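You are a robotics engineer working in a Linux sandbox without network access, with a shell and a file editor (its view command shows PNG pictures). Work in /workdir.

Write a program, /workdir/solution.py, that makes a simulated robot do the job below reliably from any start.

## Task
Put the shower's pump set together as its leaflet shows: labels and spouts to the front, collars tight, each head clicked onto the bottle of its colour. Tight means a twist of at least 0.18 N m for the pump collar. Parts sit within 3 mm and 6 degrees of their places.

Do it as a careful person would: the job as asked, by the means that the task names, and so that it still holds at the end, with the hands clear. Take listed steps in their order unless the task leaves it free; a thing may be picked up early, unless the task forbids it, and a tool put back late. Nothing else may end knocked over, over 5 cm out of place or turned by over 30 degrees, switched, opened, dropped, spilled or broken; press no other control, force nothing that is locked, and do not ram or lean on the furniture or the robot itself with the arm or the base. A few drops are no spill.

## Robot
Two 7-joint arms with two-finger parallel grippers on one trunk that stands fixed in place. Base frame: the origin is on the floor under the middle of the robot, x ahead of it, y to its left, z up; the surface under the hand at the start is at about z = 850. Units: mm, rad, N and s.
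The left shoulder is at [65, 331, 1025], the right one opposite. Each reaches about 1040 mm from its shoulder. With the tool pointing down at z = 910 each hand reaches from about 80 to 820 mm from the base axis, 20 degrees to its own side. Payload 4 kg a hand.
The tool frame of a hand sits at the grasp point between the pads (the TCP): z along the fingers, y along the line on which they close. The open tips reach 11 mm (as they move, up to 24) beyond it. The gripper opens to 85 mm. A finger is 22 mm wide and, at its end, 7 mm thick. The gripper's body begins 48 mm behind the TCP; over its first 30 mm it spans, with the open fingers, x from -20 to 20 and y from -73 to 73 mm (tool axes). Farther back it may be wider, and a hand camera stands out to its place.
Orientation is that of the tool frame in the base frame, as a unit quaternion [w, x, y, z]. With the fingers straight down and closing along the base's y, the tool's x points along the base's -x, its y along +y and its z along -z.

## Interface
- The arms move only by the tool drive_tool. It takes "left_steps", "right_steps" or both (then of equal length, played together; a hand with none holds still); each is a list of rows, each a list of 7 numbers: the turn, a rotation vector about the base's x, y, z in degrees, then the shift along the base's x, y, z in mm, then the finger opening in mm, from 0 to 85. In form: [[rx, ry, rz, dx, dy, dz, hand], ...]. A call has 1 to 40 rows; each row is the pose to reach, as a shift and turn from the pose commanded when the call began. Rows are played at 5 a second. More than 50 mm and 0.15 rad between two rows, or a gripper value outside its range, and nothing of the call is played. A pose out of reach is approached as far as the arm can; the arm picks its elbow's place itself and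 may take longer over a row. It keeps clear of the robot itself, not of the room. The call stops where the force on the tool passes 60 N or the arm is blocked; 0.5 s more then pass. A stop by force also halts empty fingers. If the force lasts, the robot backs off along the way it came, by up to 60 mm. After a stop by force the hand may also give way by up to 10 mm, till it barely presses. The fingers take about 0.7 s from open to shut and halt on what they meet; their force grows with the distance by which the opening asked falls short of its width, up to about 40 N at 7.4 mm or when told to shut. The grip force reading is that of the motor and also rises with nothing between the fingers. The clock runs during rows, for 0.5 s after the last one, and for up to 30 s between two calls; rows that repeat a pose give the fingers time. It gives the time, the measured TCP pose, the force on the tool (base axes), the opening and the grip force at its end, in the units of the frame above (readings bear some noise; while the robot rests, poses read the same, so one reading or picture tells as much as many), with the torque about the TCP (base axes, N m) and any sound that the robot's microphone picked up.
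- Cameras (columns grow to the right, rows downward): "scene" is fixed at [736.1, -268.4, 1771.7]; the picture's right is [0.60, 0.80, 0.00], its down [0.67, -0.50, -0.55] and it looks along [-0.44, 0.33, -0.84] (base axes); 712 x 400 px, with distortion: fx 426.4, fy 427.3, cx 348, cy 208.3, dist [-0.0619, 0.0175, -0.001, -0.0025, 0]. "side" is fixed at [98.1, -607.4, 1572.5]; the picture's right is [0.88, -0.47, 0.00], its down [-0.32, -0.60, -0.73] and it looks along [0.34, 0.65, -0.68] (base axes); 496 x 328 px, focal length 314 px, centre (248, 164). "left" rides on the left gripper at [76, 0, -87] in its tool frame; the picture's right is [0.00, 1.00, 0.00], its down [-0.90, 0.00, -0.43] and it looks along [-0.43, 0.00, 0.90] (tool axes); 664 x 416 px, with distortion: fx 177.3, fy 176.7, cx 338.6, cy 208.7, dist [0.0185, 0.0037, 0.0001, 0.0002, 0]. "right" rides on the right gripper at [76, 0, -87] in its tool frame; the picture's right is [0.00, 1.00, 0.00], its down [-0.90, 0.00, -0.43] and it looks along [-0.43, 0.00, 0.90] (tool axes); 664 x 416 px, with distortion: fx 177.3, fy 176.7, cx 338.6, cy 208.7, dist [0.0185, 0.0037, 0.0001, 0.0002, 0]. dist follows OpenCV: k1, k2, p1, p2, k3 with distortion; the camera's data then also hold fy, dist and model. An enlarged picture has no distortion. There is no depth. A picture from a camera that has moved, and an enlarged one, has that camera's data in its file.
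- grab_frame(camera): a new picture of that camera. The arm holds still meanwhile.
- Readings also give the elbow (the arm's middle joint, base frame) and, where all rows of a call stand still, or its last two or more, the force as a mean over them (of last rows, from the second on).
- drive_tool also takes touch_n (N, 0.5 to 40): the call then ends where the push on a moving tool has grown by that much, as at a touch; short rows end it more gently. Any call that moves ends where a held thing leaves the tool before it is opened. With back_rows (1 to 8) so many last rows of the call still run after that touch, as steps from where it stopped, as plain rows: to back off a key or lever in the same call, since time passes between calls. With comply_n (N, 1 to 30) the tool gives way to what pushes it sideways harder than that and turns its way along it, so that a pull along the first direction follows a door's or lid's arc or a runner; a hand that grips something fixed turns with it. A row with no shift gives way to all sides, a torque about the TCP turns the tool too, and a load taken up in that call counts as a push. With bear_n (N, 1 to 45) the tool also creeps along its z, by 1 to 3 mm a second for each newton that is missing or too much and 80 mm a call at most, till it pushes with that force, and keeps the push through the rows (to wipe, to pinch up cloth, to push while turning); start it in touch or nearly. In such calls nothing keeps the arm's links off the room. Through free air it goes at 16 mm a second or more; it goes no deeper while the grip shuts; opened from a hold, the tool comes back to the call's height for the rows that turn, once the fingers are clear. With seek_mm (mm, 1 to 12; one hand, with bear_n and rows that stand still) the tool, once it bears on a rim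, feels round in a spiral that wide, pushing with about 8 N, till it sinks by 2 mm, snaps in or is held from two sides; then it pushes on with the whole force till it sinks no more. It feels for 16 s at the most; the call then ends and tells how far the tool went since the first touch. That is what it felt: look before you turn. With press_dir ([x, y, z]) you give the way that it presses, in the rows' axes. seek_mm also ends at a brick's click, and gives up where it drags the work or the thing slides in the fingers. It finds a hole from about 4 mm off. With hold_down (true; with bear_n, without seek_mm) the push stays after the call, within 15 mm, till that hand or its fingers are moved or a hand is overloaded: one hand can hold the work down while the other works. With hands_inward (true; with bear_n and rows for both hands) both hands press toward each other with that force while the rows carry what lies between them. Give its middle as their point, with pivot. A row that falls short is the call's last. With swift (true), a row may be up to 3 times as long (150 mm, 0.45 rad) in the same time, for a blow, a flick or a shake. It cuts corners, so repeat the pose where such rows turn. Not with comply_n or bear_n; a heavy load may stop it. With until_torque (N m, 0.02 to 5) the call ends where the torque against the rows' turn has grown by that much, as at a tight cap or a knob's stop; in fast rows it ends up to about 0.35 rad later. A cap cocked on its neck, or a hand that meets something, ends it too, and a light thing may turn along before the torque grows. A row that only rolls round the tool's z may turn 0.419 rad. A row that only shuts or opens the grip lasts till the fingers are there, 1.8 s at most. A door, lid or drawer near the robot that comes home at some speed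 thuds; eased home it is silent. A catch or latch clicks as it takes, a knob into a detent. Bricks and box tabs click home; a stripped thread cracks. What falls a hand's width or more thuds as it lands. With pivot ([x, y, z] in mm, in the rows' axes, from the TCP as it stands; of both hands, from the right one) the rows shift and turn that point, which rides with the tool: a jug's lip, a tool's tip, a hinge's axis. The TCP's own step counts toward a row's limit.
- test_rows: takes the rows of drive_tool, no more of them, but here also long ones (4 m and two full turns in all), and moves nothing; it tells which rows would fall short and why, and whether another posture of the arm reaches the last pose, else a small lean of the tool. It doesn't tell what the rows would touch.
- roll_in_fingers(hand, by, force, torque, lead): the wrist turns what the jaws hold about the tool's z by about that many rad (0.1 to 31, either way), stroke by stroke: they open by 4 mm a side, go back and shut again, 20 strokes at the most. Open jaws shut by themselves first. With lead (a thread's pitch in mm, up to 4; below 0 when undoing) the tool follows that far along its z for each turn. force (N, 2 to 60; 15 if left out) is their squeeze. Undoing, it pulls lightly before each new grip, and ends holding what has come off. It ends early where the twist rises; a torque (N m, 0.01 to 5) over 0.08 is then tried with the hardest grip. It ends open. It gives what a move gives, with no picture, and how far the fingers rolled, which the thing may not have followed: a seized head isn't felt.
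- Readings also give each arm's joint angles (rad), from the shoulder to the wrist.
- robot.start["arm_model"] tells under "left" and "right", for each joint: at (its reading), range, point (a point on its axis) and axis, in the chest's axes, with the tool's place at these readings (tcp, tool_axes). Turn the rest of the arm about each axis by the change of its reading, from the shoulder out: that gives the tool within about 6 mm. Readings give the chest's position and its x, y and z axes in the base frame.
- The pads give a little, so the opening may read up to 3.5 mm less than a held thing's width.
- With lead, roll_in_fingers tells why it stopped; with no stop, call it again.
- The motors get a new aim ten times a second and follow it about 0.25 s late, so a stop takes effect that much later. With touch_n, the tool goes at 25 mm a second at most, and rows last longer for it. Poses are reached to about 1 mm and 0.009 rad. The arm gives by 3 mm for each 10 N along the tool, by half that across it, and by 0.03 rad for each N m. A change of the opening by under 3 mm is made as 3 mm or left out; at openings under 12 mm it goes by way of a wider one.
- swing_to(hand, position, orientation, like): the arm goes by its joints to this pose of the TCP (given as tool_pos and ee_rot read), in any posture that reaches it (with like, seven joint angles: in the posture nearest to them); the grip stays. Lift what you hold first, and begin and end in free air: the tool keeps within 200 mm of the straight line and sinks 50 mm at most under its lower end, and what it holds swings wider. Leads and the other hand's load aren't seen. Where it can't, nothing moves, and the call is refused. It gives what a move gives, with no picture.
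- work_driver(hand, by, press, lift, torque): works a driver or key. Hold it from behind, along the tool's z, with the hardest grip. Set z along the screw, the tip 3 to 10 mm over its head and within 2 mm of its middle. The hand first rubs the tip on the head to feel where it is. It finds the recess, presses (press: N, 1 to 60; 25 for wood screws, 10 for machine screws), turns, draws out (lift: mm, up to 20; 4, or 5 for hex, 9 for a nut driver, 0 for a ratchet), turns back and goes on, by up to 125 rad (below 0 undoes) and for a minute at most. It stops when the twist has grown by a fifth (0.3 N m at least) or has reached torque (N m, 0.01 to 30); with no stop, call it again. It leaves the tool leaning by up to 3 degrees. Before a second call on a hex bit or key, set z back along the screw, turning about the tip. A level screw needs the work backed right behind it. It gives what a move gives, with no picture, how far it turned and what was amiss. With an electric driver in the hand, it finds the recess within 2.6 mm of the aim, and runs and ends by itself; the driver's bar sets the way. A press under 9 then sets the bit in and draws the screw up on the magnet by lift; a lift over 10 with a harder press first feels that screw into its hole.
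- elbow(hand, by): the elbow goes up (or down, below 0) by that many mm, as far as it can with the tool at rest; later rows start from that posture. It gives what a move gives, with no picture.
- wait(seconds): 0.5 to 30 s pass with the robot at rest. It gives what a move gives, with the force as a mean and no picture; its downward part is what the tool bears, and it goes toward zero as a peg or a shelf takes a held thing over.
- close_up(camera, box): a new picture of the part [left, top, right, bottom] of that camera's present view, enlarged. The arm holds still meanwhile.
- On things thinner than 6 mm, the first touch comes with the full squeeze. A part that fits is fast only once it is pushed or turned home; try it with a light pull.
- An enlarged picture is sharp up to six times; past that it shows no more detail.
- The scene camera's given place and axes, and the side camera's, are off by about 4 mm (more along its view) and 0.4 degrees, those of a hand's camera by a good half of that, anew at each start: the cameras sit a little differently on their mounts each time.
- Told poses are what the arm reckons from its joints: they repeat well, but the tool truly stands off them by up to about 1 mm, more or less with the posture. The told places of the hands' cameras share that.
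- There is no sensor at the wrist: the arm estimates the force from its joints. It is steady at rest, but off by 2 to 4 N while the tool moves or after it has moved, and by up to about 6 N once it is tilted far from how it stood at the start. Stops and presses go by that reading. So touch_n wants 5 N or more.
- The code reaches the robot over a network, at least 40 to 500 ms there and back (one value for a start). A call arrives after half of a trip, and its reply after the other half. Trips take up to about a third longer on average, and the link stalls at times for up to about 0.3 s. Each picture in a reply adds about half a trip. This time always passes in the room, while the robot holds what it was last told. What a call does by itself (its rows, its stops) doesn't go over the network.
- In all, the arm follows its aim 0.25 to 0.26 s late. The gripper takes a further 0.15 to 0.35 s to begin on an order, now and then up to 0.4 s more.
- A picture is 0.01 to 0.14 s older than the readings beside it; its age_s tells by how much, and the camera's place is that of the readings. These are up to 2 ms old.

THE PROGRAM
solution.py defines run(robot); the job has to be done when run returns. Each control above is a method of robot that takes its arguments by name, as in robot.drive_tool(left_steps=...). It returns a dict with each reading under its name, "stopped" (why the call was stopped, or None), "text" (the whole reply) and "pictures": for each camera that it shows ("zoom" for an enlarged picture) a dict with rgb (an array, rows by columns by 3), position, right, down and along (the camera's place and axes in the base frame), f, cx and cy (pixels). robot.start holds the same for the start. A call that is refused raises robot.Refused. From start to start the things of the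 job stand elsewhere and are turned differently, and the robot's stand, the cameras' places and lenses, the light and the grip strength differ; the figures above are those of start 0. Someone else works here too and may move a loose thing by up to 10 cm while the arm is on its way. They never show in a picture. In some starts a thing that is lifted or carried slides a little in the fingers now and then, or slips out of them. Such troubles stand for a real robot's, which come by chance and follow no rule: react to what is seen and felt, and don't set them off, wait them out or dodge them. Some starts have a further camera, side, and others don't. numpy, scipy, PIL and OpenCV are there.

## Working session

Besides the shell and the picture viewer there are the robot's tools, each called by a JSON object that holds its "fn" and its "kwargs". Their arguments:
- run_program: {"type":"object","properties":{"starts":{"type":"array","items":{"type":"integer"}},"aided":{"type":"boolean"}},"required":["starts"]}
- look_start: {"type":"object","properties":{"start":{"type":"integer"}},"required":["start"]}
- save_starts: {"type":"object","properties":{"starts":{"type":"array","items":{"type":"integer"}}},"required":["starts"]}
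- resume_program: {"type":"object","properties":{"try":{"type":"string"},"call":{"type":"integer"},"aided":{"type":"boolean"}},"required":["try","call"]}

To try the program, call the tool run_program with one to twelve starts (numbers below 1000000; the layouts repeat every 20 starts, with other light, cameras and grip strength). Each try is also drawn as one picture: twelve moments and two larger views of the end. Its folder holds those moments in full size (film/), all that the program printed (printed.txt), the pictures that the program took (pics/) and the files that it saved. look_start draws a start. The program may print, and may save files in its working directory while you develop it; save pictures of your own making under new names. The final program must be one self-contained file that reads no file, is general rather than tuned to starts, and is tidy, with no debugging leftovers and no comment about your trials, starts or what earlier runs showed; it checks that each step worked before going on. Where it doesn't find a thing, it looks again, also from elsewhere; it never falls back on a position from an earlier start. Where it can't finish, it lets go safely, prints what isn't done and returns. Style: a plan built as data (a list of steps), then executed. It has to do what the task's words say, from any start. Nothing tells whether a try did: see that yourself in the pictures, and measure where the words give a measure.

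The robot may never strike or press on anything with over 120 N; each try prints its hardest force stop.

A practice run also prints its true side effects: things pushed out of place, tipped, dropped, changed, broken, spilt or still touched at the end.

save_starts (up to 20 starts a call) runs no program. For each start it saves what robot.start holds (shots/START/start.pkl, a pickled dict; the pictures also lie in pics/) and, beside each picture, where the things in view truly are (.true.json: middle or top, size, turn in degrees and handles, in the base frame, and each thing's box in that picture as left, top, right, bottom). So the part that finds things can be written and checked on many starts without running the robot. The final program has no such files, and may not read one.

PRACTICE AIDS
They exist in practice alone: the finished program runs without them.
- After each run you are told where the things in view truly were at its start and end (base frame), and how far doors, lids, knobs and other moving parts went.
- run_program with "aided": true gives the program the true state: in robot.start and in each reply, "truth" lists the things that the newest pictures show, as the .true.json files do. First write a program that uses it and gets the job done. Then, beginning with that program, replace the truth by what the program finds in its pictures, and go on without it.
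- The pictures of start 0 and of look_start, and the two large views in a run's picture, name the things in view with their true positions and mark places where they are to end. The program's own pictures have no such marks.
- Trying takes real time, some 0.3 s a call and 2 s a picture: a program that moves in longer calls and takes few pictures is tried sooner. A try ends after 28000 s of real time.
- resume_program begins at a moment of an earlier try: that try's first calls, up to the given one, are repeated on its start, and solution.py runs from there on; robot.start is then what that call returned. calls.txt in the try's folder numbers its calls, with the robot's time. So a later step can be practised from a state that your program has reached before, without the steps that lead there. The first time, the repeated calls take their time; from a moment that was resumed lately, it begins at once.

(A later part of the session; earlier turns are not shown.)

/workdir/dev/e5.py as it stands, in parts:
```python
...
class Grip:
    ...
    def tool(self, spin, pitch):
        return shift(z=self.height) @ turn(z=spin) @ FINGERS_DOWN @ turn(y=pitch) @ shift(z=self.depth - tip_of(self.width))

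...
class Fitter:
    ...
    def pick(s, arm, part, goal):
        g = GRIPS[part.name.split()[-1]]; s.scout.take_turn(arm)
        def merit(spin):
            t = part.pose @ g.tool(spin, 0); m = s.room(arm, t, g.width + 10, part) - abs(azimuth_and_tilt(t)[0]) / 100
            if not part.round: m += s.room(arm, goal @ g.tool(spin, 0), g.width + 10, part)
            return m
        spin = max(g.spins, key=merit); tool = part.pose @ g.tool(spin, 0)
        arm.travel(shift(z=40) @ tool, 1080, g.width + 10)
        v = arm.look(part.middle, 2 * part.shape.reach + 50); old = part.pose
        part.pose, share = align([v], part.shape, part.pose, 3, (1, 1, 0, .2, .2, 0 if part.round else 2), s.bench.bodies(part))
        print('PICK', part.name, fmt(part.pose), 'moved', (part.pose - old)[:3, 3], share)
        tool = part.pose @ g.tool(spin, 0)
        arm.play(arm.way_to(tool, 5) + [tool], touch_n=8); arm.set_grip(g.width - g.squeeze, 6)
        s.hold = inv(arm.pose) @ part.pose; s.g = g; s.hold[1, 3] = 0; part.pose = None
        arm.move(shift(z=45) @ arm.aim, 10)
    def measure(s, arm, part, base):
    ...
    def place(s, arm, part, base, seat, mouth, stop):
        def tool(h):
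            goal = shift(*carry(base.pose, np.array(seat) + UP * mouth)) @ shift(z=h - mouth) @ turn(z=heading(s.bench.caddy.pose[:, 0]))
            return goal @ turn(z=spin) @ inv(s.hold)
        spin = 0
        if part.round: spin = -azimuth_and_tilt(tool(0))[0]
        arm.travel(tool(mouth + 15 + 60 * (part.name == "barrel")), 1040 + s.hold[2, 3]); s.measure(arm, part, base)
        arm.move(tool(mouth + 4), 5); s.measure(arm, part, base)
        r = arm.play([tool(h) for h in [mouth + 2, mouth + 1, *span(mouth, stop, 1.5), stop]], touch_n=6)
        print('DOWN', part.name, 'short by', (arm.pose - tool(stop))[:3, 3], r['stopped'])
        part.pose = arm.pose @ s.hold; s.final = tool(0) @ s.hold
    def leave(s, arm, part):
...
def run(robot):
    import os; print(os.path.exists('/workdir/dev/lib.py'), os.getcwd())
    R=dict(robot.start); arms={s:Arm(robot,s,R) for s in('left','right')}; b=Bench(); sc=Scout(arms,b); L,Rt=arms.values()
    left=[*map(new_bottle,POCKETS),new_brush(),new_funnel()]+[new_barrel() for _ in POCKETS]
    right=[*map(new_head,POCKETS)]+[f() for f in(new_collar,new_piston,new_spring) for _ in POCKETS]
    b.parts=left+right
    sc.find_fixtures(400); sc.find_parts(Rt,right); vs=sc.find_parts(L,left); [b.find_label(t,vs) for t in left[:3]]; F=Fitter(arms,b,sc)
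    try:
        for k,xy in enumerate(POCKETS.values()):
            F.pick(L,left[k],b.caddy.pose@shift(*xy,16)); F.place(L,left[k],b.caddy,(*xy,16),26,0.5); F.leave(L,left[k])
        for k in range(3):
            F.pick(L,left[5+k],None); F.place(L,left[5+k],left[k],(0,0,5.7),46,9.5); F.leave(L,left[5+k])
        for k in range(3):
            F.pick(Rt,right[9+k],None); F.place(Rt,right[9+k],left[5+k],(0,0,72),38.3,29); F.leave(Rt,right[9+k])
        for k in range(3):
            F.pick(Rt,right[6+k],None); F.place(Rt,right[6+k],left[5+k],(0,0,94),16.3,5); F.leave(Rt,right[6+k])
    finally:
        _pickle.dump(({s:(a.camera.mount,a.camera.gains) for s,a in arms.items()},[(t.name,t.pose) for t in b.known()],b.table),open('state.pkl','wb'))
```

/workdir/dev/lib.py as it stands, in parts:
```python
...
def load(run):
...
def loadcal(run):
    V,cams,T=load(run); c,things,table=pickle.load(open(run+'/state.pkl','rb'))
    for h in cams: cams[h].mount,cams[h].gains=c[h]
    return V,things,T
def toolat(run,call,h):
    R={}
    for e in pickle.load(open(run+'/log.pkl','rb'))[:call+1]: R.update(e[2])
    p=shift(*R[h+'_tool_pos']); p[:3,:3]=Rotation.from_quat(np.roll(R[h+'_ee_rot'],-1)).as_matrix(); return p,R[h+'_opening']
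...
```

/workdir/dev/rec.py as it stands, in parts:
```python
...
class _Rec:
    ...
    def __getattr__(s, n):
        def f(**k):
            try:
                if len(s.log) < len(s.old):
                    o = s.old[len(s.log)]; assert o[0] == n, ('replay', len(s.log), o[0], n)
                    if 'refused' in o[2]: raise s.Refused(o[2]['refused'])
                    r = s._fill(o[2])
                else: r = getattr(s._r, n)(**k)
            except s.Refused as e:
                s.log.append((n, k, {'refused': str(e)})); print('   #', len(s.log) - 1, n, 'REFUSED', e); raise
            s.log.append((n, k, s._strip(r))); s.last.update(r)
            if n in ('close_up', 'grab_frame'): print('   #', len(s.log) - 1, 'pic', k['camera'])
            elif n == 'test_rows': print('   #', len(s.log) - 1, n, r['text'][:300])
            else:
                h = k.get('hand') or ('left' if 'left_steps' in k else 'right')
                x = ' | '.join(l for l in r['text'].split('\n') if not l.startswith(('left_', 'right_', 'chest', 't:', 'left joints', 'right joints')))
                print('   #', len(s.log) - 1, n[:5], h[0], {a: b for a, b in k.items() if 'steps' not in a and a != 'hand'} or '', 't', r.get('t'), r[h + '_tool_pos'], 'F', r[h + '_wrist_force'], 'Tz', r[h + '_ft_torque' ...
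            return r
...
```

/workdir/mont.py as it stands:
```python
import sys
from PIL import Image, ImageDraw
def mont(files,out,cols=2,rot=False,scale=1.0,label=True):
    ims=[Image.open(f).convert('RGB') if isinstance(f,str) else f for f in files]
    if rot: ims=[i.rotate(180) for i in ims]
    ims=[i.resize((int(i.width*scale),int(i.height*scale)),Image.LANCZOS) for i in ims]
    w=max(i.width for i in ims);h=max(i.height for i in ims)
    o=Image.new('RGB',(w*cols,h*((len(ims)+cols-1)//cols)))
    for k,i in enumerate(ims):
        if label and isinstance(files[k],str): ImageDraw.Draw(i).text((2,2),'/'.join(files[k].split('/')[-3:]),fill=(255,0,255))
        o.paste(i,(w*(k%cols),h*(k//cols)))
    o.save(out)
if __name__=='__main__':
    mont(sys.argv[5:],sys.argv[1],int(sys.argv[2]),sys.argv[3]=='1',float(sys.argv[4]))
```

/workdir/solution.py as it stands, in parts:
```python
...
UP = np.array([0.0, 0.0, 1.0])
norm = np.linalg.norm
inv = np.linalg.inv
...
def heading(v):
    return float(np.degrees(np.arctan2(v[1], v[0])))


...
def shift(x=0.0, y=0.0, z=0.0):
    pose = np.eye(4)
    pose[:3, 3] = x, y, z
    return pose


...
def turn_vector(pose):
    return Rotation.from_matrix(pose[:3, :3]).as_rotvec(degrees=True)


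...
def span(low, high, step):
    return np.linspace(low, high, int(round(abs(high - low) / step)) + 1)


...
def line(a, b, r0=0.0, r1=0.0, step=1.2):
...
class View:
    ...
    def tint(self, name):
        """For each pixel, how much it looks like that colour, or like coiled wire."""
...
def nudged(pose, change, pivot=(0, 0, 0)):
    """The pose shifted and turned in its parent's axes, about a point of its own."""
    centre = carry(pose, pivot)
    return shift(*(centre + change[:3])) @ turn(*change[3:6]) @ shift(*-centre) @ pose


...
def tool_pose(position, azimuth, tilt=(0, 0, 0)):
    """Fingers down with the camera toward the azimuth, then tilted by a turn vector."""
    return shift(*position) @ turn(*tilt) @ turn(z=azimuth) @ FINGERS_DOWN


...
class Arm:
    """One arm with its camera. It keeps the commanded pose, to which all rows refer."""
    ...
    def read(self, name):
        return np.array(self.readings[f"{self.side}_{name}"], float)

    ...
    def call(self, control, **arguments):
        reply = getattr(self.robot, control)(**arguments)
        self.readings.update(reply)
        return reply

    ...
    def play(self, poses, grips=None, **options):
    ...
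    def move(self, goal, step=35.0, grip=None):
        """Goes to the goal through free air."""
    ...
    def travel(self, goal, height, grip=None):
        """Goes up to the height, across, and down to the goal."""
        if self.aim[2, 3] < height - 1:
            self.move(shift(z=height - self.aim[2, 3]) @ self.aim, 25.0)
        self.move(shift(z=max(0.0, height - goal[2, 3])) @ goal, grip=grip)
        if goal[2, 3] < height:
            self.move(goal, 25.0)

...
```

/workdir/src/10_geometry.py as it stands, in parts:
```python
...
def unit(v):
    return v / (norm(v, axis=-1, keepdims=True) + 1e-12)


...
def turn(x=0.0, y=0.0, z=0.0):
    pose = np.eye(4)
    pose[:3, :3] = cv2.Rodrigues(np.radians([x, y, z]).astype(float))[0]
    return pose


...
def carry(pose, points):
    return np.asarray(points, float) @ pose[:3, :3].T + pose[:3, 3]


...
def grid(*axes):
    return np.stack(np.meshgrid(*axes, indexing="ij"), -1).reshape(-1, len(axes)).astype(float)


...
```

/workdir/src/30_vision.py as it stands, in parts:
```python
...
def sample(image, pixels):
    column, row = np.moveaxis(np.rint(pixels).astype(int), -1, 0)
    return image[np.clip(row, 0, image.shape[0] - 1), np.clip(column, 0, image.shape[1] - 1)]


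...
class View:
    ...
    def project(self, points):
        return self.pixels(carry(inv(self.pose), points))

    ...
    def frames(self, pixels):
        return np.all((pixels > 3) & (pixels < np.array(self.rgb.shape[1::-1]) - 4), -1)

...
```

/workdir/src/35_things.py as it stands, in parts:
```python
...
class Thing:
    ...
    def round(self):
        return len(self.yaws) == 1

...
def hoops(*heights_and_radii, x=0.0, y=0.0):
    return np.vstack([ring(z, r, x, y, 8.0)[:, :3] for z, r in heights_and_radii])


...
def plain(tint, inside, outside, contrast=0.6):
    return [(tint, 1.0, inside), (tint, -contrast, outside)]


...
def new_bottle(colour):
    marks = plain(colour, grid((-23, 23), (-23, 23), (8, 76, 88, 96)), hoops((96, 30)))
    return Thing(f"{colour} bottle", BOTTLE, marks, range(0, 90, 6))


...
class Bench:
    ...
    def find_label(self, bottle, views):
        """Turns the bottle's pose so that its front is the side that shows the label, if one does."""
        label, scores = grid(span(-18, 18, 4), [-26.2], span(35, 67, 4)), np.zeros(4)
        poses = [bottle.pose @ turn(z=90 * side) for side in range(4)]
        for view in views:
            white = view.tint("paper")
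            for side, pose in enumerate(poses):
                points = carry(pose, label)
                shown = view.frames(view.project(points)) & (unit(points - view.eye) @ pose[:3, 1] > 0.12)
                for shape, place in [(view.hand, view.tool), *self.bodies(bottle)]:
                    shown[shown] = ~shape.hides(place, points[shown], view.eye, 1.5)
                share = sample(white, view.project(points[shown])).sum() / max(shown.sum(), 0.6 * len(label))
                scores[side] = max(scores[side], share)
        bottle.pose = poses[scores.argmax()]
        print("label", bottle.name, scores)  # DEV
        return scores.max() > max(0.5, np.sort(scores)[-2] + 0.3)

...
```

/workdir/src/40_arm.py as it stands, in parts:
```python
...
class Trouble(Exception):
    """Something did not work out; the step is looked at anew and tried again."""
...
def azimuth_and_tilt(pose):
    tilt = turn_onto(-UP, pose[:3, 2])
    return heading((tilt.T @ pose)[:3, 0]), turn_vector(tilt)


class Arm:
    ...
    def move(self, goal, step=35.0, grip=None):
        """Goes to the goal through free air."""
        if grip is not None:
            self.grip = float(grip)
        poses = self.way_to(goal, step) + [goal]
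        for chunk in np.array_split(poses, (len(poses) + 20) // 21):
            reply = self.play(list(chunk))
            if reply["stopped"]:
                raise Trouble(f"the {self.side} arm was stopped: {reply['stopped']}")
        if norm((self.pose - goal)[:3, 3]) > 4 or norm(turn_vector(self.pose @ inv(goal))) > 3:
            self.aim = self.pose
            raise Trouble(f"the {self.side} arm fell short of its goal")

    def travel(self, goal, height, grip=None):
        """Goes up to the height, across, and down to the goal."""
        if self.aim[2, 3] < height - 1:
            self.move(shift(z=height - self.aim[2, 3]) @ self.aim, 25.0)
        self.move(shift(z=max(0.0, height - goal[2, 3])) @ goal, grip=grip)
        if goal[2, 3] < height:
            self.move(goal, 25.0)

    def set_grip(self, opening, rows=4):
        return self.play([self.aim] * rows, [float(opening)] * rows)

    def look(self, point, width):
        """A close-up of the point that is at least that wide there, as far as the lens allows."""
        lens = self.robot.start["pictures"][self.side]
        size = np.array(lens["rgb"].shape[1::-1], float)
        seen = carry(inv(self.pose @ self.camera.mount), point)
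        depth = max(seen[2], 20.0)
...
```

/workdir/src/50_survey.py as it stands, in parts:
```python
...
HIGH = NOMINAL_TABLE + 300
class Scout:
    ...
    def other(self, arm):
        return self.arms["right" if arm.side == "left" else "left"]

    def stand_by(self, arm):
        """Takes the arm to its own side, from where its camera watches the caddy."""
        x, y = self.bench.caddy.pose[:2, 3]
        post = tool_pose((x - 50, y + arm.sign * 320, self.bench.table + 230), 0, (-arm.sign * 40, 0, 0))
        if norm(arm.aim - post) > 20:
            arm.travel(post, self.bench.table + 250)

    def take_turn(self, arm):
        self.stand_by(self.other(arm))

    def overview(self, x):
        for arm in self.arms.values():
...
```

View /workdir/v/a.png

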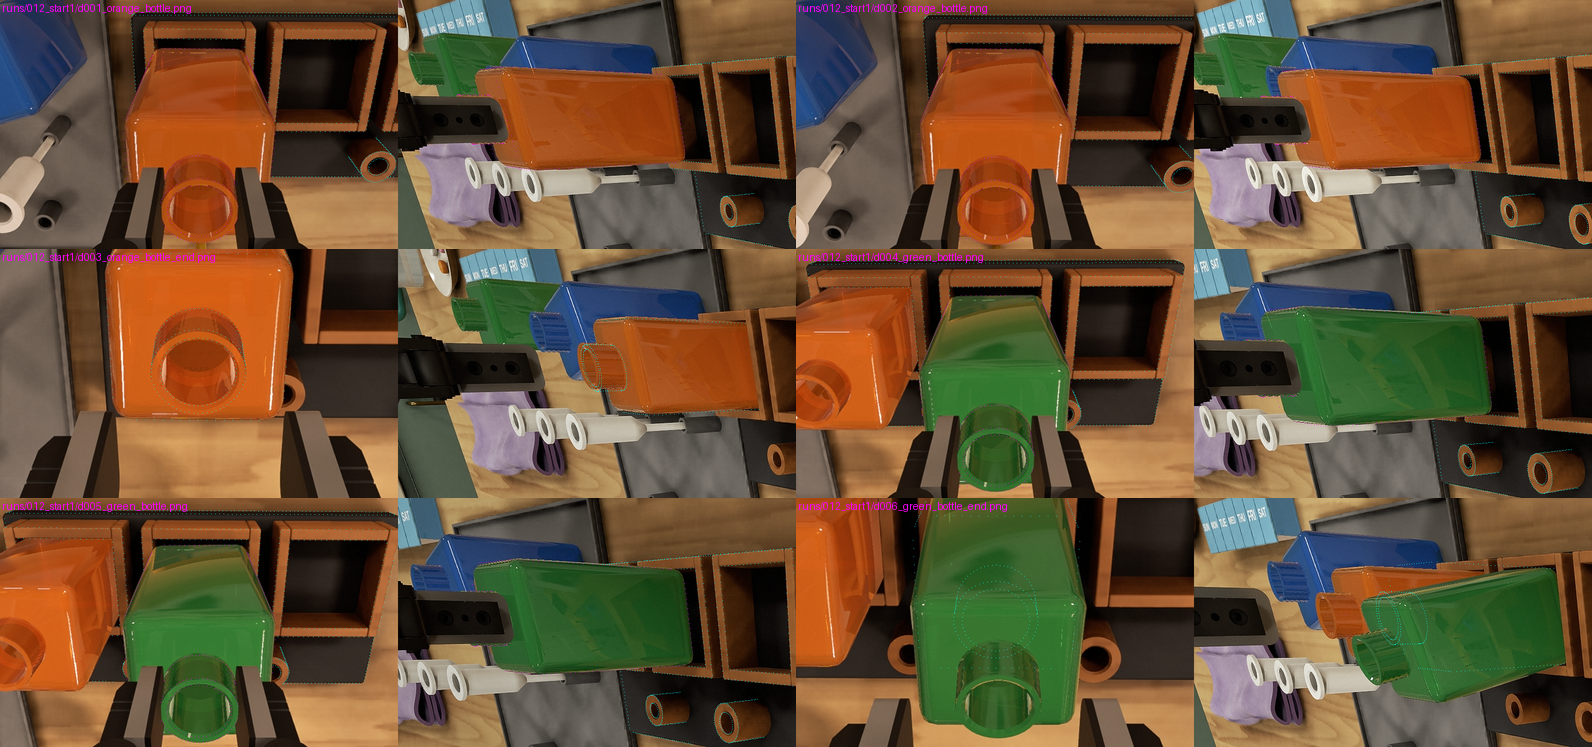

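```bash
cd /workdir/dev; python - <<'E'
from lib import *
run='/workdir/runs/012_start1'; log=pickle.load(open(run+'/log.pkl','rb'))
for h in('left','right'):
    m=log[0][2]['arm_model'][h]; print(h,{k:np.round(np.array(v,float),2).tolist() for k,v in m.items()})
for i in (2,4,10,14,17,20,23,27,45,48,52,55,58,61,64,65,66,72,78,84,85,86,92,98,104,105):
    r=log[i][2]
    if 'left_joint angles' in r: print(i,r['left_tool_pos'],r['left_joint angles'],r['left_elbow'])
for i in(66,69,72,86,89,92):
    p,o=toolat(run,i,'left'); print(i,azimuth_and_tilt(p),carry(p,(0,0,125)))
V,things,T=loadcal(run); c=things[0][1]; print(carry(c,[(-76,24,0),(0,24,0)]))
E
```

```text
left {'at': [0.7, -0.07, 0.23, 1.42, 0.02, 1.79, 2.67], 'range': [[-3.05, 3.05], [-2.2, 2.2], [-3.05, 3.05], [0.03, 2.53], [-3.05, 3.05], [-2.04, 2.04], [-3.05, 3.05]], 'point': [[60.0, 330.0, -128.4], [63.5, 334.1, 0.0], [57.0, 347.9, 209.9], [43.6, 351.0, 420.0], [222.3, 253.5, 465.1], [314.5, 206.7, 488.0], [314.5, 206.5, 320.6]], 'axis': [[0.0, 0.0, -1.0], [0.64, 0.77, 0.0], [-0.05, 0.04, 1.0], [0.45, 0.89, -0.01], [0.87, -0.44, 0.22], [0.45, 0.89, 0.0], [0.0, 0.0, -1.0]], 'slides': [0.0, 0.0, 0.0, 0.0, 0.0, 0.0, 0.0], 'tcp': [314.6, 206.5, 178.5], 'tool_axes': [[-1.0, 0.0, -0.0], [0.0, 1.0, 0.0], [0.0, 0.0, -1.0]]}
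right {'at': [0.61, 0.28, -0.17, 1.45, 0.05, 1.42, 2.36], 'range': [[-3.05, 3.05], [-2.2, 2.2], [-3.05, 3.05], [0.03, 2.53], [-3.05, 3.05], [-2.04, 2.04], [-3.05, 3.05]], 'point': [[60.0, -330.0, -128.4], [63.1, -334.4, 0.0], [113.6, -306.9, 202.5], [156.1, -269.6, 405.2], [298.7, -120.5, 375.2], [373.3, -46.9, 359.8], [373.3, -46.8, 192.3]], 'axis': [[0.0, 0.0, 1.0], [-0.57, 0.82, 0.0], [-0.22, -0.16, -0.96], [-0.7, 0.72, 0.05], [-0.71, -0.69, 0.15], [-0.7, 0.71, -0.0], [-0.0, -0.0, 1.0]], 'slides': [0.0, 0.0, 0.0, 0.0, 0.0, 0.0, 0.0], 'tcp': [373.4, -46.7, 50.3], 'tool_axes': [[-1.0, 0.0, -0.0], [0.0, 1.0, 0.0], [0.0, 0.0, -1.0]]}
2 [314.3, 206.6, 1203.3] [0.698, -0.066, 0.227, 1.417, 0.016, 1.789, 2.674] [43.0, 351.1, 1445.1]
4 [314.3, 206.6, 1203.3] [0.698, -0.066, 0.227, 1.417, 0.016, 1.789, 2.674] [43.0, 351.1, 1445.1]
17 [370.2, 74.1, 1060.0] [1.1, 0.237, 0.532, 1.567, -0.122, 1.37, -1.787] [112.1, 241.9, 1432.9]
20 [369.7, 74.1, 1129.8] [0.859, 0.209, 0.223, 1.354, -0.044, 1.587, 0.052] [121.9, 266.2, 1436.0]
23 [319.9, 392.6, 1100.5] [0.047, 0.244, 1.059, 1.759, -0.564, 1.885, 1.061] [167.9, 334.1, 1432.0]
48 [319.8, 392.0, 1079.8] [0.03, 0.267, 1.045, 1.808, -0.565, 1.836, 1.103] [177.0, 335.1, 1429.0]
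52 [253.2, 339.4, 1129.2] [0.983, -0.548, 0.426, 1.923, 0.316, 1.581, -0.572] [-56.1, 514.1, 1385.0]
55 [403.1, 497.5, 1158.8] [2.012, -0.541, 1.808, 1.171, 0.525, 2.005, -0.038] [163.1, 516.0, 1389.1]
58 [431.8, 339.3, 1080.1] [2.056, -0.384, 1.716, 1.616, 0.379, 1.475, -0.372] [141.8, 457.9, 1417.2]
61 [431.8, 340.2, 980.3] [2.142, -0.483, 1.824, 1.855, 0.501, 1.201, -0.485] [174.1, 482.9, 1399.9]
64 [431.4, 340.2, 1165.9] [2.086, -0.356, 1.689, 1.351, 0.356, 1.735, -0.337] [139.9, 446.0, 1421.1]
65 [393.6, 148.3, 1165.0] [2.683, -0.332, 1.812, 1.326, 0.326, 1.724, -0.808] [183.0, 376.1, 1425.0]
66 [393.9, 148.2, 1032.1] [2.679, -0.387, 1.88, 1.716, 0.38, 1.323, -0.878] [203.1, 386.2, 1417.1]
72 [394.2, 147.8, 993.3] [2.716, -0.433, 1.916, 1.801, 0.435, 1.218, -0.93] [222.1, 388.2, 1409.0]
78 [432.7, 426.2, 1079.9] [1.885, -0.449, 1.702, 1.58, 0.445, 1.508, -0.209] [126.2, 494.2, 1406.9]
84 [431.9, 426.1, 1165.3] [1.932, -0.419, 1.677, 1.312, 0.426, 1.77, -0.143] [130.0, 479.9, 1411.8]
85 [394.0, 72.2, 1165.4] [3.044, -0.431, 1.932, 1.192, 0.41, 1.772, -0.986] [231.0, 333.0, 1410.0]
86 [394.3, 72.6, 1032.0] [2.979, -0.489, 1.955, 1.59, 0.461, 1.377, -1.07] [251.9, 346.7, 1399.0]
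92 [393.8, 72.1, 1017.4] [2.991, -0.506, 1.967, 1.618, 0.478, 1.347, -1.096] [259.1, 346.1, 1396.0]
98 [415.2, 254.4, 1080.4] [2.246, -0.344, 1.716, 1.639, 0.335, 1.459, -0.599] [155.0, 428.2, 1423.1]
104 [415.6, 254.9, 1165.6] [2.278, -0.323, 1.691, 1.372, 0.318, 1.723, -0.56] [151.8, 419.0, 1426.1]
105 [399.7, 54.7, 1166.5] [3.06, -0.639, 1.562, 1.143, 0.682, 1.901, -2.26] [306.1, 338.0, 1365.9]
66 (0.22918281247557193, array([0., 0., 0.])) [393.9 148.2 907.1]
69 (0.2291828124755719, array([-0.  ,  0.11,  0.  ])) [393.55 148.2  896.1 ]
72 (0.22918281247557193, array([0., 0., 0.])) [394.2 147.8 868.3]
86 (-0.34377364576003183, array([0., 0., 0.])) [394.3  72.6 907. ]
89 (0.2291828124755733, array([0.34, 0.34, 0.  ])) [393.95  73.05 896.8 ]
92 (0.22918281247557193, array([0.34, 0.12, 0.  ])) [393.55  72.85 892.4 ]
[[393.27 148.34 849.88]
 [393.18  72.34 849.9 ]]
```

```bash
cd /workdir; cat > dev/e6.py <<'E'
def run(robot):
    R=dict(robot.start); arms={s:Arm(robot,s,R) for s in('left','right')}
    for a in sorted(arms.values(), key=lambda arm: arm.sign * arm.aim[1, 3]): a.move(tool_pose((400,a.sign*300,1200),0))
    for a in arms.values():
        for pos in((390,70,1030),(460,-60,1040),(330,0,1040)):
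            g=tool_pose((400,a.sign*300,1200),0); a.travel(g,1150); q=a.read('joint angles')
            like=[-a.sign*np.radians(heading(g[:3,3]-a.shoulder)),0,0,q[3],0,q[5],0]
            a.call('swing_to',hand=a.side,position=list(g[:3,3]),orientation=list(np.roll(Rotation.from_matrix(g[:3,:3]).as_quat(),1)),like=like); print('SW',q,a.read('joint angles'),(a.pose-g)[:3,3]); a.aim=g
            L=125 if a.side=='left' else 45
            err=lambda t:(carry(a.pose,(0,0,L))-carry(t,(0,0,L)))
            f=lambda E:' '.join('%.1f,%.1f'%tuple(e[:2]) for e in E)+' z %.1f'%E[-1][2]
            T=tool_pose(pos,0)
            for mode in 'ABC':
                a.travel(shift(-20,a.sign*60,60)@T,1080); a.travel(shift(z=15)@T,1080); E=[err(a.aim)]; T2=shift(.6,-.6)@T; bias=np.zeros(3)
                if mode=='C':
                    a.play([shift(z=h)@T2 for h in span(13,1,2)]); E.append(err(a.aim)); a.call('wait',seconds=2); E.append(err(a.aim))
                    a.play([shift(z=h)@T2 for h in (4,7,7,5,3,1)]); E.append(err(a.aim))
                    a.play([shift(3,3,4)@T2,shift(-3,-3,4)@T2,shift(z=4)@T2,shift(z=1)@T2]); E.append(err(a.aim))
                else:
                    for h in span(13,-1,2):
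                        if mode=='B': bias[:2]-=.6*err(T2)[:2]*(h<13)
                        a.play([shift(*(bias+UP*h))@T2]); E.append(err(shift(z=h)@T2))
                print(a.side[0],mode,f(E))
        a.travel(tool_pose((400,a.sign*400,1200),0),1150)
E
cat src/*.py dev/e6.py dev/rec.py > solution.py
```

```text
(no output)
```

{"fn": "run_program", "kwargs": {"starts": [1], "aided": true}}

```text
start 1: the program ran to its end; ended at 289 s after 210 calls; force stops 0; side effects: none; picture: runs/013_start1/film.png
truly, at the start (base frame, mm): shower caddy base middle [370.0, 72.0, 872.0], turned -90.0 degrees; pump barrel middle [351.0, 249.0, 910.0], turned -90.0 degrees; pump spring middle [235.0, -147.0, 866.0], turned 173.0 degrees; pump piston middle [217.0, -202.0, 872.0], turned -136.0 degrees; empty shampoo bottle middle [432.0, 340.0, 912.0], turned -90.0 degrees; pump barrel middle [350.0, 311.0, 910.0], turned -90.0 degrees; pump spring middle [320.0, -243.0, 866.0], turned 66.0 degrees; pump piston middle [270.0, -328.0, 877.0], turned 138.0 degrees; empty conditioner bottle middle [432.0, 426.0, 912.0], turned -90.0 degrees; pump barrel middle [351.0, 375.0, 910.0], turned -90.0 degrees; pump spring middle [430.0, -399.0, 861.0], turned -158.0 degrees; pump piston middle [318.0, -347.0, 877.0], turned 26.0 degrees; empty body wash bottle middle [415.0, 255.0, 912.0], turned -164.0 degrees; refill funnel middle [237.0, 147.0, 878.0], turned -36.0 degrees; bottle brush middle [272.0, 360.0, 908.0], turned -90.0 degrees; pump collar middle [364.0, -170.0, 865.0], turned -90.0 degrees
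truly, at the end (base frame, mm): shower caddy base middle [370.0, 72.0, 872.0], turned -90.0 degrees; pump barrel middle [351.0, 249.0, 910.0], turned -90.0 degrees; pump spring middle [235.0, -147.0, 866.0], turned 173.0 degrees; pump piston middle [217.0, -202.0, 872.0], turned -136.0 degrees; empty shampoo bottle middle [432.0, 340.0, 912.0], turned -90.0 degrees; pump barrel middle [350.0, 311.0, 910.0], turned -90.0 degrees; pump spring middle [320.0, -243.0, 866.0], turned 66.0 degrees; pump piston middle [270.0, -328.0, 877.0], turned 138.0 degrees; empty conditioner bottle middle [432.0, 426.0, 912.0], turned -90.0 degrees; pump barrel middle [351.0, 375.0, 910.0], turned -90.0 degrees; pump spring middle [430.0, -399.0, 861.0], turned -158.0 degrees; pump piston middle [318.0, -347.0, 877.0], turned 26.0 degrees; empty body wash bottle middle [415.0, 255.0, 912.0], turned -164.0 degrees; refill funnel middle [237.0, 147.0, 878.0], turned -36.0 degrees; bottle brush middle [272.0, 360.0, 908.0], turned -90.0 degrees; pump collar middle [364.0, -170.0, 865.0], turned -90.0 degrees
```

```bash
cd /workdir; grep -v '^   # [0-9]* \(drive\|wait\)' runs/013_start1/out.txt | cut -c1-250
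```

```text
   # 6 swing l {'position': [np.float64(400.0), np.float64(300.0), np.float64(1200.0)], 'orientation': [np.float64(6.123233995736766e-17), np.float64(1.0), np.float64(0.0), np.float64(0.0)], 'like': [np.float64(0.08768986146007948), 0, 0, np.float64(
SW [ 0.42  0.08  0.38  1.29 -0.03  1.78 -0.04] [ 0.16  0.08  0.09  1.28 -0.01  1.78 -0.07] [-0.1  0.  -0.1]
l A -0.3,0.9 -0.5,-0.6 -0.1,-0.5 -0.2,-0.6 -0.2,-0.3 -0.5,-0.1 -0.4,-0.4 -0.3,-0.5 -0.2,-0.5 z 0.0
l B -0.1,-0.3 -0.0,0.4 0.2,-0.4 0.3,-0.0 -0.2,-0.0 -0.1,-0.0 0.3,-0.2 -0.3,0.3 -0.6,0.2 z 0.0
l C -0.3,-0.2 -0.1,-0.4 0.2,-0.4 -0.1,-0.5 -0.1,-0.3 z -0.1
   # 40 swing l {'position': [np.float64(400.0), np.float64(300.0), np.float64(1200.0)], 'orientation': [np.float64(6.123233995736766e-17), np.float64(1.0), np.float64(0.0), np.float64(0.0)], 'like': [np.float64(0.08768986146007948), 0, 0, np.float64
SW [ 0.12  0.08  0.04  1.28 -0.01  1.78 -0.07] [ 0.12  0.08  0.04  1.28 -0.01  1.78 -0.08] [-0.5 -0.2  0.4]
l A -0.3,-0.4 -0.2,-0.5 -0.5,-0.4 0.1,-0.6 -0.0,-0.7 0.0,-0.6 -0.5,-0.5 -0.4,-0.6 0.2,-0.6 z -0.1
l B -0.8,-0.2 -0.9,-0.2 0.5,-0.0 0.8,-0.2 -0.2,-0.4 -0.3,-0.2 -0.6,0.1 0.5,0.9 -0.1,-0.0 z 0.0
l C -0.6,-0.1 0.2,-0.5 0.2,-0.6 -0.7,-0.0 -0.2,0.1 z -0.1
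   # 74 swing l {'position': [np.float64(400.0), np.float64(300.0), np.float64(1200.0)], 'orientation': [np.float64(6.123233995736766e-17), np.float64(1.0), np.float64(0.0), np.float64(0.0)], 'like': [np.float64(0.08768986146007948), 0, 0, np.float64
SW [ 0.11  0.08  0.03  1.28 -0.01  1.78 -0.08] [ 0.11  0.08  0.03  1.28 -0.01  1.78 -0.08] [-0.3 -0.2 -0.1]
l A -1.1,0.3 -0.6,-0.4 -0.2,-0.6 -0.4,-0.5 -0.4,-0.7 -0.8,-0.4 -0.4,-0.2 -0.5,-0.4 -0.0,-0.5 z 0.3
l B -0.6,-0.4 -0.4,-0.6 0.1,0.5 -0.4,-0.4 0.2,0.5 0.4,0.5 -0.6,-0.4 0.4,0.4 -0.5,-0.6 z -0.1
l C -0.6,-0.4 -0.5,-0.3 -0.6,-0.3 -0.5,-0.3 -0.7,-0.1 z -0.4
   # 109 swing r {'position': [np.float64(400.0), np.float64(-300.0), np.float64(1200.0)], 'orientation': [np.float64(6.123233995736766e-17), np.float64(1.0), np.float64(0.0), np.float64(0.0)], 'like': [np.float64(0.0882733834582247), 0, 0, np.float6
SW [ 0.35  0.08  0.3   1.29 -0.03  1.78 -0.06] [ 0.22  0.08  0.15  1.28 -0.01  1.78 -0.07] [0.3 0.2 0. ]
r A 0.2,0.1 0.5,-0.0 0.3,0.1 0.4,0.3 0.6,0.1 0.3,0.2 0.4,0.1 0.4,0.2 0.4,0.1 z -0.3
r B -0.4,-0.1 0.1,-0.2 0.0,0.2 -0.1,0.1 0.1,0.1 -0.3,-0.0 -0.1,0.2 -0.2,0.1 0.0,-0.0 z 0.0
r C -0.2,0.1 0.4,0.3 0.4,0.4 0.3,0.4 0.1,0.1 z -0.2
   # 143 swing r {'position': [np.float64(400.0), np.float64(-300.0), np.float64(1200.0)], 'orientation': [np.float64(6.123233995736766e-17), np.float64(1.0), np.float64(0.0), np.float64(0.0)], 'like': [np.float64(0.0882733834582247), 0, 0, np.float6
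SW [ 0.1   0.08  0.03  1.28 -0.01  1.78 -0.08] [ 0.11  0.08  0.03  1.28 -0.01  1.78 -0.08] [-0.1  0.   0.3]
r A -0.6,-0.0 -0.3,-0.1 -0.6,0.2 -0.5,0.2 -0.4,0.1 -0.5,0.1 -0.3,0.2 -0.4,0.1 -0.5,-0.0 z -0.3
r B -0.7,-0.1 -0.2,0.2 -0.1,0.1 0.2,0.3 -0.1,0.1 -0.3,-0.0 0.9,-0.7 -0.2,0.4 -0.1,0.3 z 0.4
r C -0.2,0.1 0.1,-0.0 0.1,0.1 0.0,0.1 0.0,0.3 z -0.3
   # 177 swing r {'position': [np.float64(400.0), np.float64(-300.0), np.float64(1200.0)], 'orientation': [np.float64(6.123233995736766e-17), np.float64(1.0), np.float64(0.0), np.float64(0.0)], 'like': [np.float64(0.0882733834582247), 0, 0, np.float6
SW [ 0.09  0.08  0.01  1.28 -0.01  1.78 -0.08] [ 0.09  0.08  0.01  1.28 -0.    1.78 -0.09] [ 0.3  0.1 -0.1]
r A -0.2,0.2 -0.2,-0.1 0.0,0.0 -0.1,0.1 -0.1,0.2 0.2,0.2 -0.2,0.1 -0.3,0.3 0.0,0.4 z 0.3
r B 0.0,0.1 0.0,0.2 0.2,0.0 0.1,0.1 -0.2,-0.1 -0.3,-0.1 -0.3,-0.2 -0.2,-0.2 0.2,0.2 z -0.5
r C 0.1,0.1 0.4,-0.1 0.5,0.0 0.5,0.2 -0.1,-0.1 z 0.1
```

```bash
cd /workdir; python - <<'E'
s=open('src/35_things.py').read()
s=s.replace('''    marks = plain(colour, grid((-23, 23), (-23, 23), (8, 76, 88, 96)), hoops((96, 30)))
''','''    marks = plain(colour, grid((-22, 22), (-22, 22), (8, 80, 96)), grid((-31, 0, 31), (-31, 0, 31), [96]))
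''')
open('src/35_things.py','w').write(s)
s=open('src/40_arm.py').read()
s=s.replace('''    def set_grip(''','''    def unwind(self, height):
        """Straightens the shoulder if its two upright joints have wound up against each other."""
        joints = self.read("joint angles")
        if abs(joints[2]) > 0.9:
            goal = tool_pose((self.shoulder[0] + 330, self.shoulder[1], height), 0)
            self.travel(goal, height - 60)
            self.call(
                "swing_to",
                hand=self.side,
                position=goal[:3, 3].tolist(),
                orientation=np.roll(Rotation.from_matrix(goal[:3, :3]).as_quat(), 1).tolist(),
                like=(self.read("joint angles") * (0, 0, 0, 1, 0, 1, 0)).tolist(),
            )
            self.aim = self.pose

    def set_grip(''')
open('src/40_arm.py','w').write(s)
s=open('src/50_survey.py').read()
s=s.replace('''        self.stand_by(self.other(arm))
''','''        self.stand_by(self.other(arm))
        arm.unwind(HIGH + 50)
''')
open('src/50_survey.py','w').write(s)
E
cd dev; python t4.py | grep -E 'bottle'; python - <<'E'
from lib import *
V,things,T=loadcal('/workdir/runs/012_start1'); vs=V[22:28]
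for t in T:
    if 'empty' in t['name']:
        p=shift(*t['centre'][:2],855)@turn(z=t['yaw']); label=grid(span(-18,18,4),[-26.2],span(35,67,4))
        for side in range(4):
            q=p@turn(z=90*side); P=carry(q,label); o=[]
            for v in V[:28]:
                c=(unit(P-v.eye)@q[:3,1]).mean(); uv=v.project(P)
                if c>.1 and v.frames(uv).all(): h=cv2.cvtColor(np.float32(sample(v.rgb,uv)*v.camera.gains)[None]/255,cv2.COLOR_RGB2HSV)[0]; o.append('c%.2f s%.2f v%.2f'%(c,*np.median(h,0)[1:]))
            print(t['name'][6:10],side,' | '.join(o))
E
```

```text
orange bottle .71/.75>.46/.17 e.4 | .65/.76>.47/.20 e1.0 | .56/.77>.40/.19 e1.4 | .63/.75>.42/.22 e1.1 | .62/.65>.47/.22 e.2 | .73/.78>.47/.19 e1.0 | .63/.73>.45/.17 e.5 | .63/.74>.47/.19 e.3 | .65/.78>.45/.18 e.8 | .57/.74>.45/.24 e1.2
green bottle .70/.71>.46/.20 e.3 | .71/.74>.46/.20 e.9 | .77/.78>.50/.21 e1.5 | .64/.73>.42/.21 e1.2 | .68/.70>.45/.23 e.6 | .71/.77>.46/.22 e.7 | .65/.71>.46/.22 e.3 | .71/.78>.43/.26 e.2 | .67/.73>.45/.22 e.9 | .69/.74>.44/.23 e1.0
blue bottle .70/.75>.45/.26 e.4 | .64/.74>.45/.25 e.3 | .64/.76>.43/.19 e1.4 | .56/.71>.42/.18 e1.0 | .67/.70>.42/.22 e.4 | .68/.73>.44/.22 e.8 | .65/.71>.42/.23 e.5 | .65/.71>.42/.32 e.2 | .63/.75>.41/.27 e.9 | .60/.76>.44/.29 e1.4
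sham 0 c0.28 s0.06 v0.87
sham 1 c0.23 s0.57 v0.67 | c0.23 s0.55 v0.72 | c0.38 s0.74 v0.58
sham 2 c0.10 s0.67 v0.48 | c0.10 s0.66 v0.54
sham 3 c0.37 s0.76 v0.55
cond 0 c0.27 s0.05 v0.90
cond 1 c0.42 s0.50 v0.38 | c0.42 s0.49 v0.41 | c0.55 s0.59 v0.33 | c0.17 s0.28 v0.45
cond 2 c0.11 s0.33 v0.44
cond 3 c0.14 s0.36 v0.40
body 0 c0.24 s0.12 v0.80 | c0.46 s0.16 v0.71
body 1 c0.42 s0.71 v0.48 | c0.14 s0.42 v0.50
body 2 c0.53 s0.72 v0.53 | c0.64 s0.71 v0.57 | c0.31 s0.54 v0.48 | c0.20 s0.46 v0.41
body 3 c0.29 s0.54 v0.48
```

```bash
cd /workdir; python - <<'E'
s=open('src/35_things.py').read()
s=s.replace('white = view.tint("paper")','white = view.tint("white")')
open('src/35_things.py','w').write(s)
s=open('src/40_arm.py').read()
s=s.replace('''            raise Trouble(f"the {self.side} arm fell short of its goal")
''','''            raise Trouble(f"the {self.side} arm fell short of its goal")
        self.aim = nudged(goal, 0.3 * np.r_[(self.pose - goal)[:3, 3], turn_vector(self.pose @ inv(goal))])

    def home_in(self, goal, point):
        """Comes down onto the goal in small steps until a point of the tool frame is in line.

        Gives the shift by which the aim has to lie off the goal for that.
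        """
        bias = np.zeros(3)
        for count, height in enumerate((1.5, 0, 1.5, 0, 1.5, 0)):
            self.play([shift(*(bias + UP * height)) @ goal])
            error = (carry(self.pose, point) - carry(goal, point)) * (1, 1, 0)
            if count and norm(error) < 0.3 + 0.03 * count:
                break
            bias -= 0.5 * error
        print("homed", count, error, bias)  # DEV
        return shift(*bias)
''')
open('src/40_arm.py','w').write(s)
s=open('dev/e5.py').read()
a=s.index("        arm.move(tool(mouth + 4), 5)"); b=s.index("        part.pose = arm.pose @ s.hold; s.final")
s=s[:a]+'''        s.tool = tool
        for attempt in range(4):
            arm.move(tool(mouth + 5), 5); s.measure(arm, part, base); bias = arm.home_in(tool(mouth + 2), s.hold[:3, 3])
            if stop is None: return
            r = arm.play([bias @ tool(h) for h in [*span(mouth + 1, stop, 1.5), stop]], touch_n=6)
            short = (arm.pose - tool(stop))[2, 3]
            print('DOWN', part.name, 'foot error', (arm.pose @ s.hold - tool(stop) @ s.hold)[:3, 3], bool(r['stopped']))
            if short < min(4, mouth - stop - 3): break
'''+s[b:]
s=s.replace("shift(*xy,16)","shift(*xy,18)").replace("(*xy,16),26,0.5)","(*xy,18),24,0.5)")
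s=s.replace("        s.hold = inv(arm.pose) @ part.pose;","        print('grasp error',(arm.pose-tool)[:3,3]); s.hold = inv(arm.pose) @ part.pose;")
open('dev/e5.py','w').write(s)
s=open('dev/rec.py').read()
s=s.replace("r[h + '_joint angles'][6], x)","r[h + '_joint angles'][6], x.replace('the force on the tool changed by as much as was asked; the commanded pose now lies on the row\\'s line, as far along as the tool got', 'touch'))").replace("if 'steps' not in a and a != 'hand'","if 'steps' not in a and a not in ('hand', 'like', 'position', 'orientation')")
open('dev/rec.py','w').write(s)
E
cat src/*.py dev/e5.py dev/rec.py > solution.py
```

```text
(no output)
```

{"fn": "run_program", "kwargs": {"starts": [1], "aided": true}}

```text
start 1: the program ran to its end; ended at 550 s after 344 calls; force stops 0; side effects: none; picture: runs/014_start1/film.png
truly, at the start (base frame, mm): shower caddy base middle [370.0, 72.0, 872.0], turned -90.0 degrees; pump barrel middle [351.0, 249.0, 910.0], turned -90.0 degrees; pump spring middle [235.0, -147.0, 866.0], turned 173.0 degrees; pump piston middle [217.0, -202.0, 872.0], turned -136.0 degrees; empty shampoo bottle middle [432.0, 340.0, 912.0], turned -90.0 degrees; pump barrel middle [350.0, 311.0, 910.0], turned -90.0 degrees; pump spring middle [320.0, -243.0, 866.0], turned 66.0 degrees; pump piston middle [270.0, -328.0, 877.0], turned 138.0 degrees; empty conditioner bottle middle [432.0, 426.0, 912.0], turned -90.0 degrees; pump barrel middle [351.0, 375.0, 910.0], turned -90.0 degrees; pump spring middle [430.0, -399.0, 861.0], turned -158.0 degrees; pump piston middle [318.0, -347.0, 877.0], turned 26.0 degrees; empty body wash bottle middle [415.0, 255.0, 912.0], turned -164.0 degrees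; refill funnel middle [237.0, 147.0, 878.0], turned -36.0 degrees; bottle brush middle [272.0, 360.0, 908.0], turned -90.0 degrees; pump collar middle [364.0, -170.0, 865.0], turned -90.0 degrees
truly, at the end (base frame, mm): shower caddy base middle [370.0, 72.0, 872.0], turned -90.0 degrees; pump barrel middle [393.0, 72.0, 929.0], turned -90.0 degrees; pump spring middle [393.0, 72.0, 957.0], turned -174.0 degrees; pump piston middle [394.0, -4.0, 990.0], turned -135.0 degrees; empty shampoo bottle middle [393.0, 149.0, 925.0], turned -90.0 degrees; pump barrel middle [394.0, -4.0, 929.0], turned -89.0 degrees; pump spring middle [291.0, -236.0, 866.0], turned 62.0 degrees; pump piston middle [393.0, 72.0, 990.0], turned 141.0 degrees; empty conditioner bottle middle [394.0, 72.0, 925.0], turned -90.0 degrees; pump barrel middle [393.0, 150.0, 929.0], turned -90.0 degrees; pump spring middle [393.0, -4.0, 957.0], turned -160.0 degrees; pump piston middle [393.0, 149.0, 994.0], turned 27.0 degrees; empty body wash bottle middle [393.0, -4.0, 925.0], turned -90.0 degrees; refill funnel middle [237.0, 147.0, 878.0], turned -36.0 degrees; bottle brush middle [272.0, 360.0, 908.0], turned -90.0 degrees; pump collar middle [364.0, -170.0, 865.0], turned -90.0 degrees
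```

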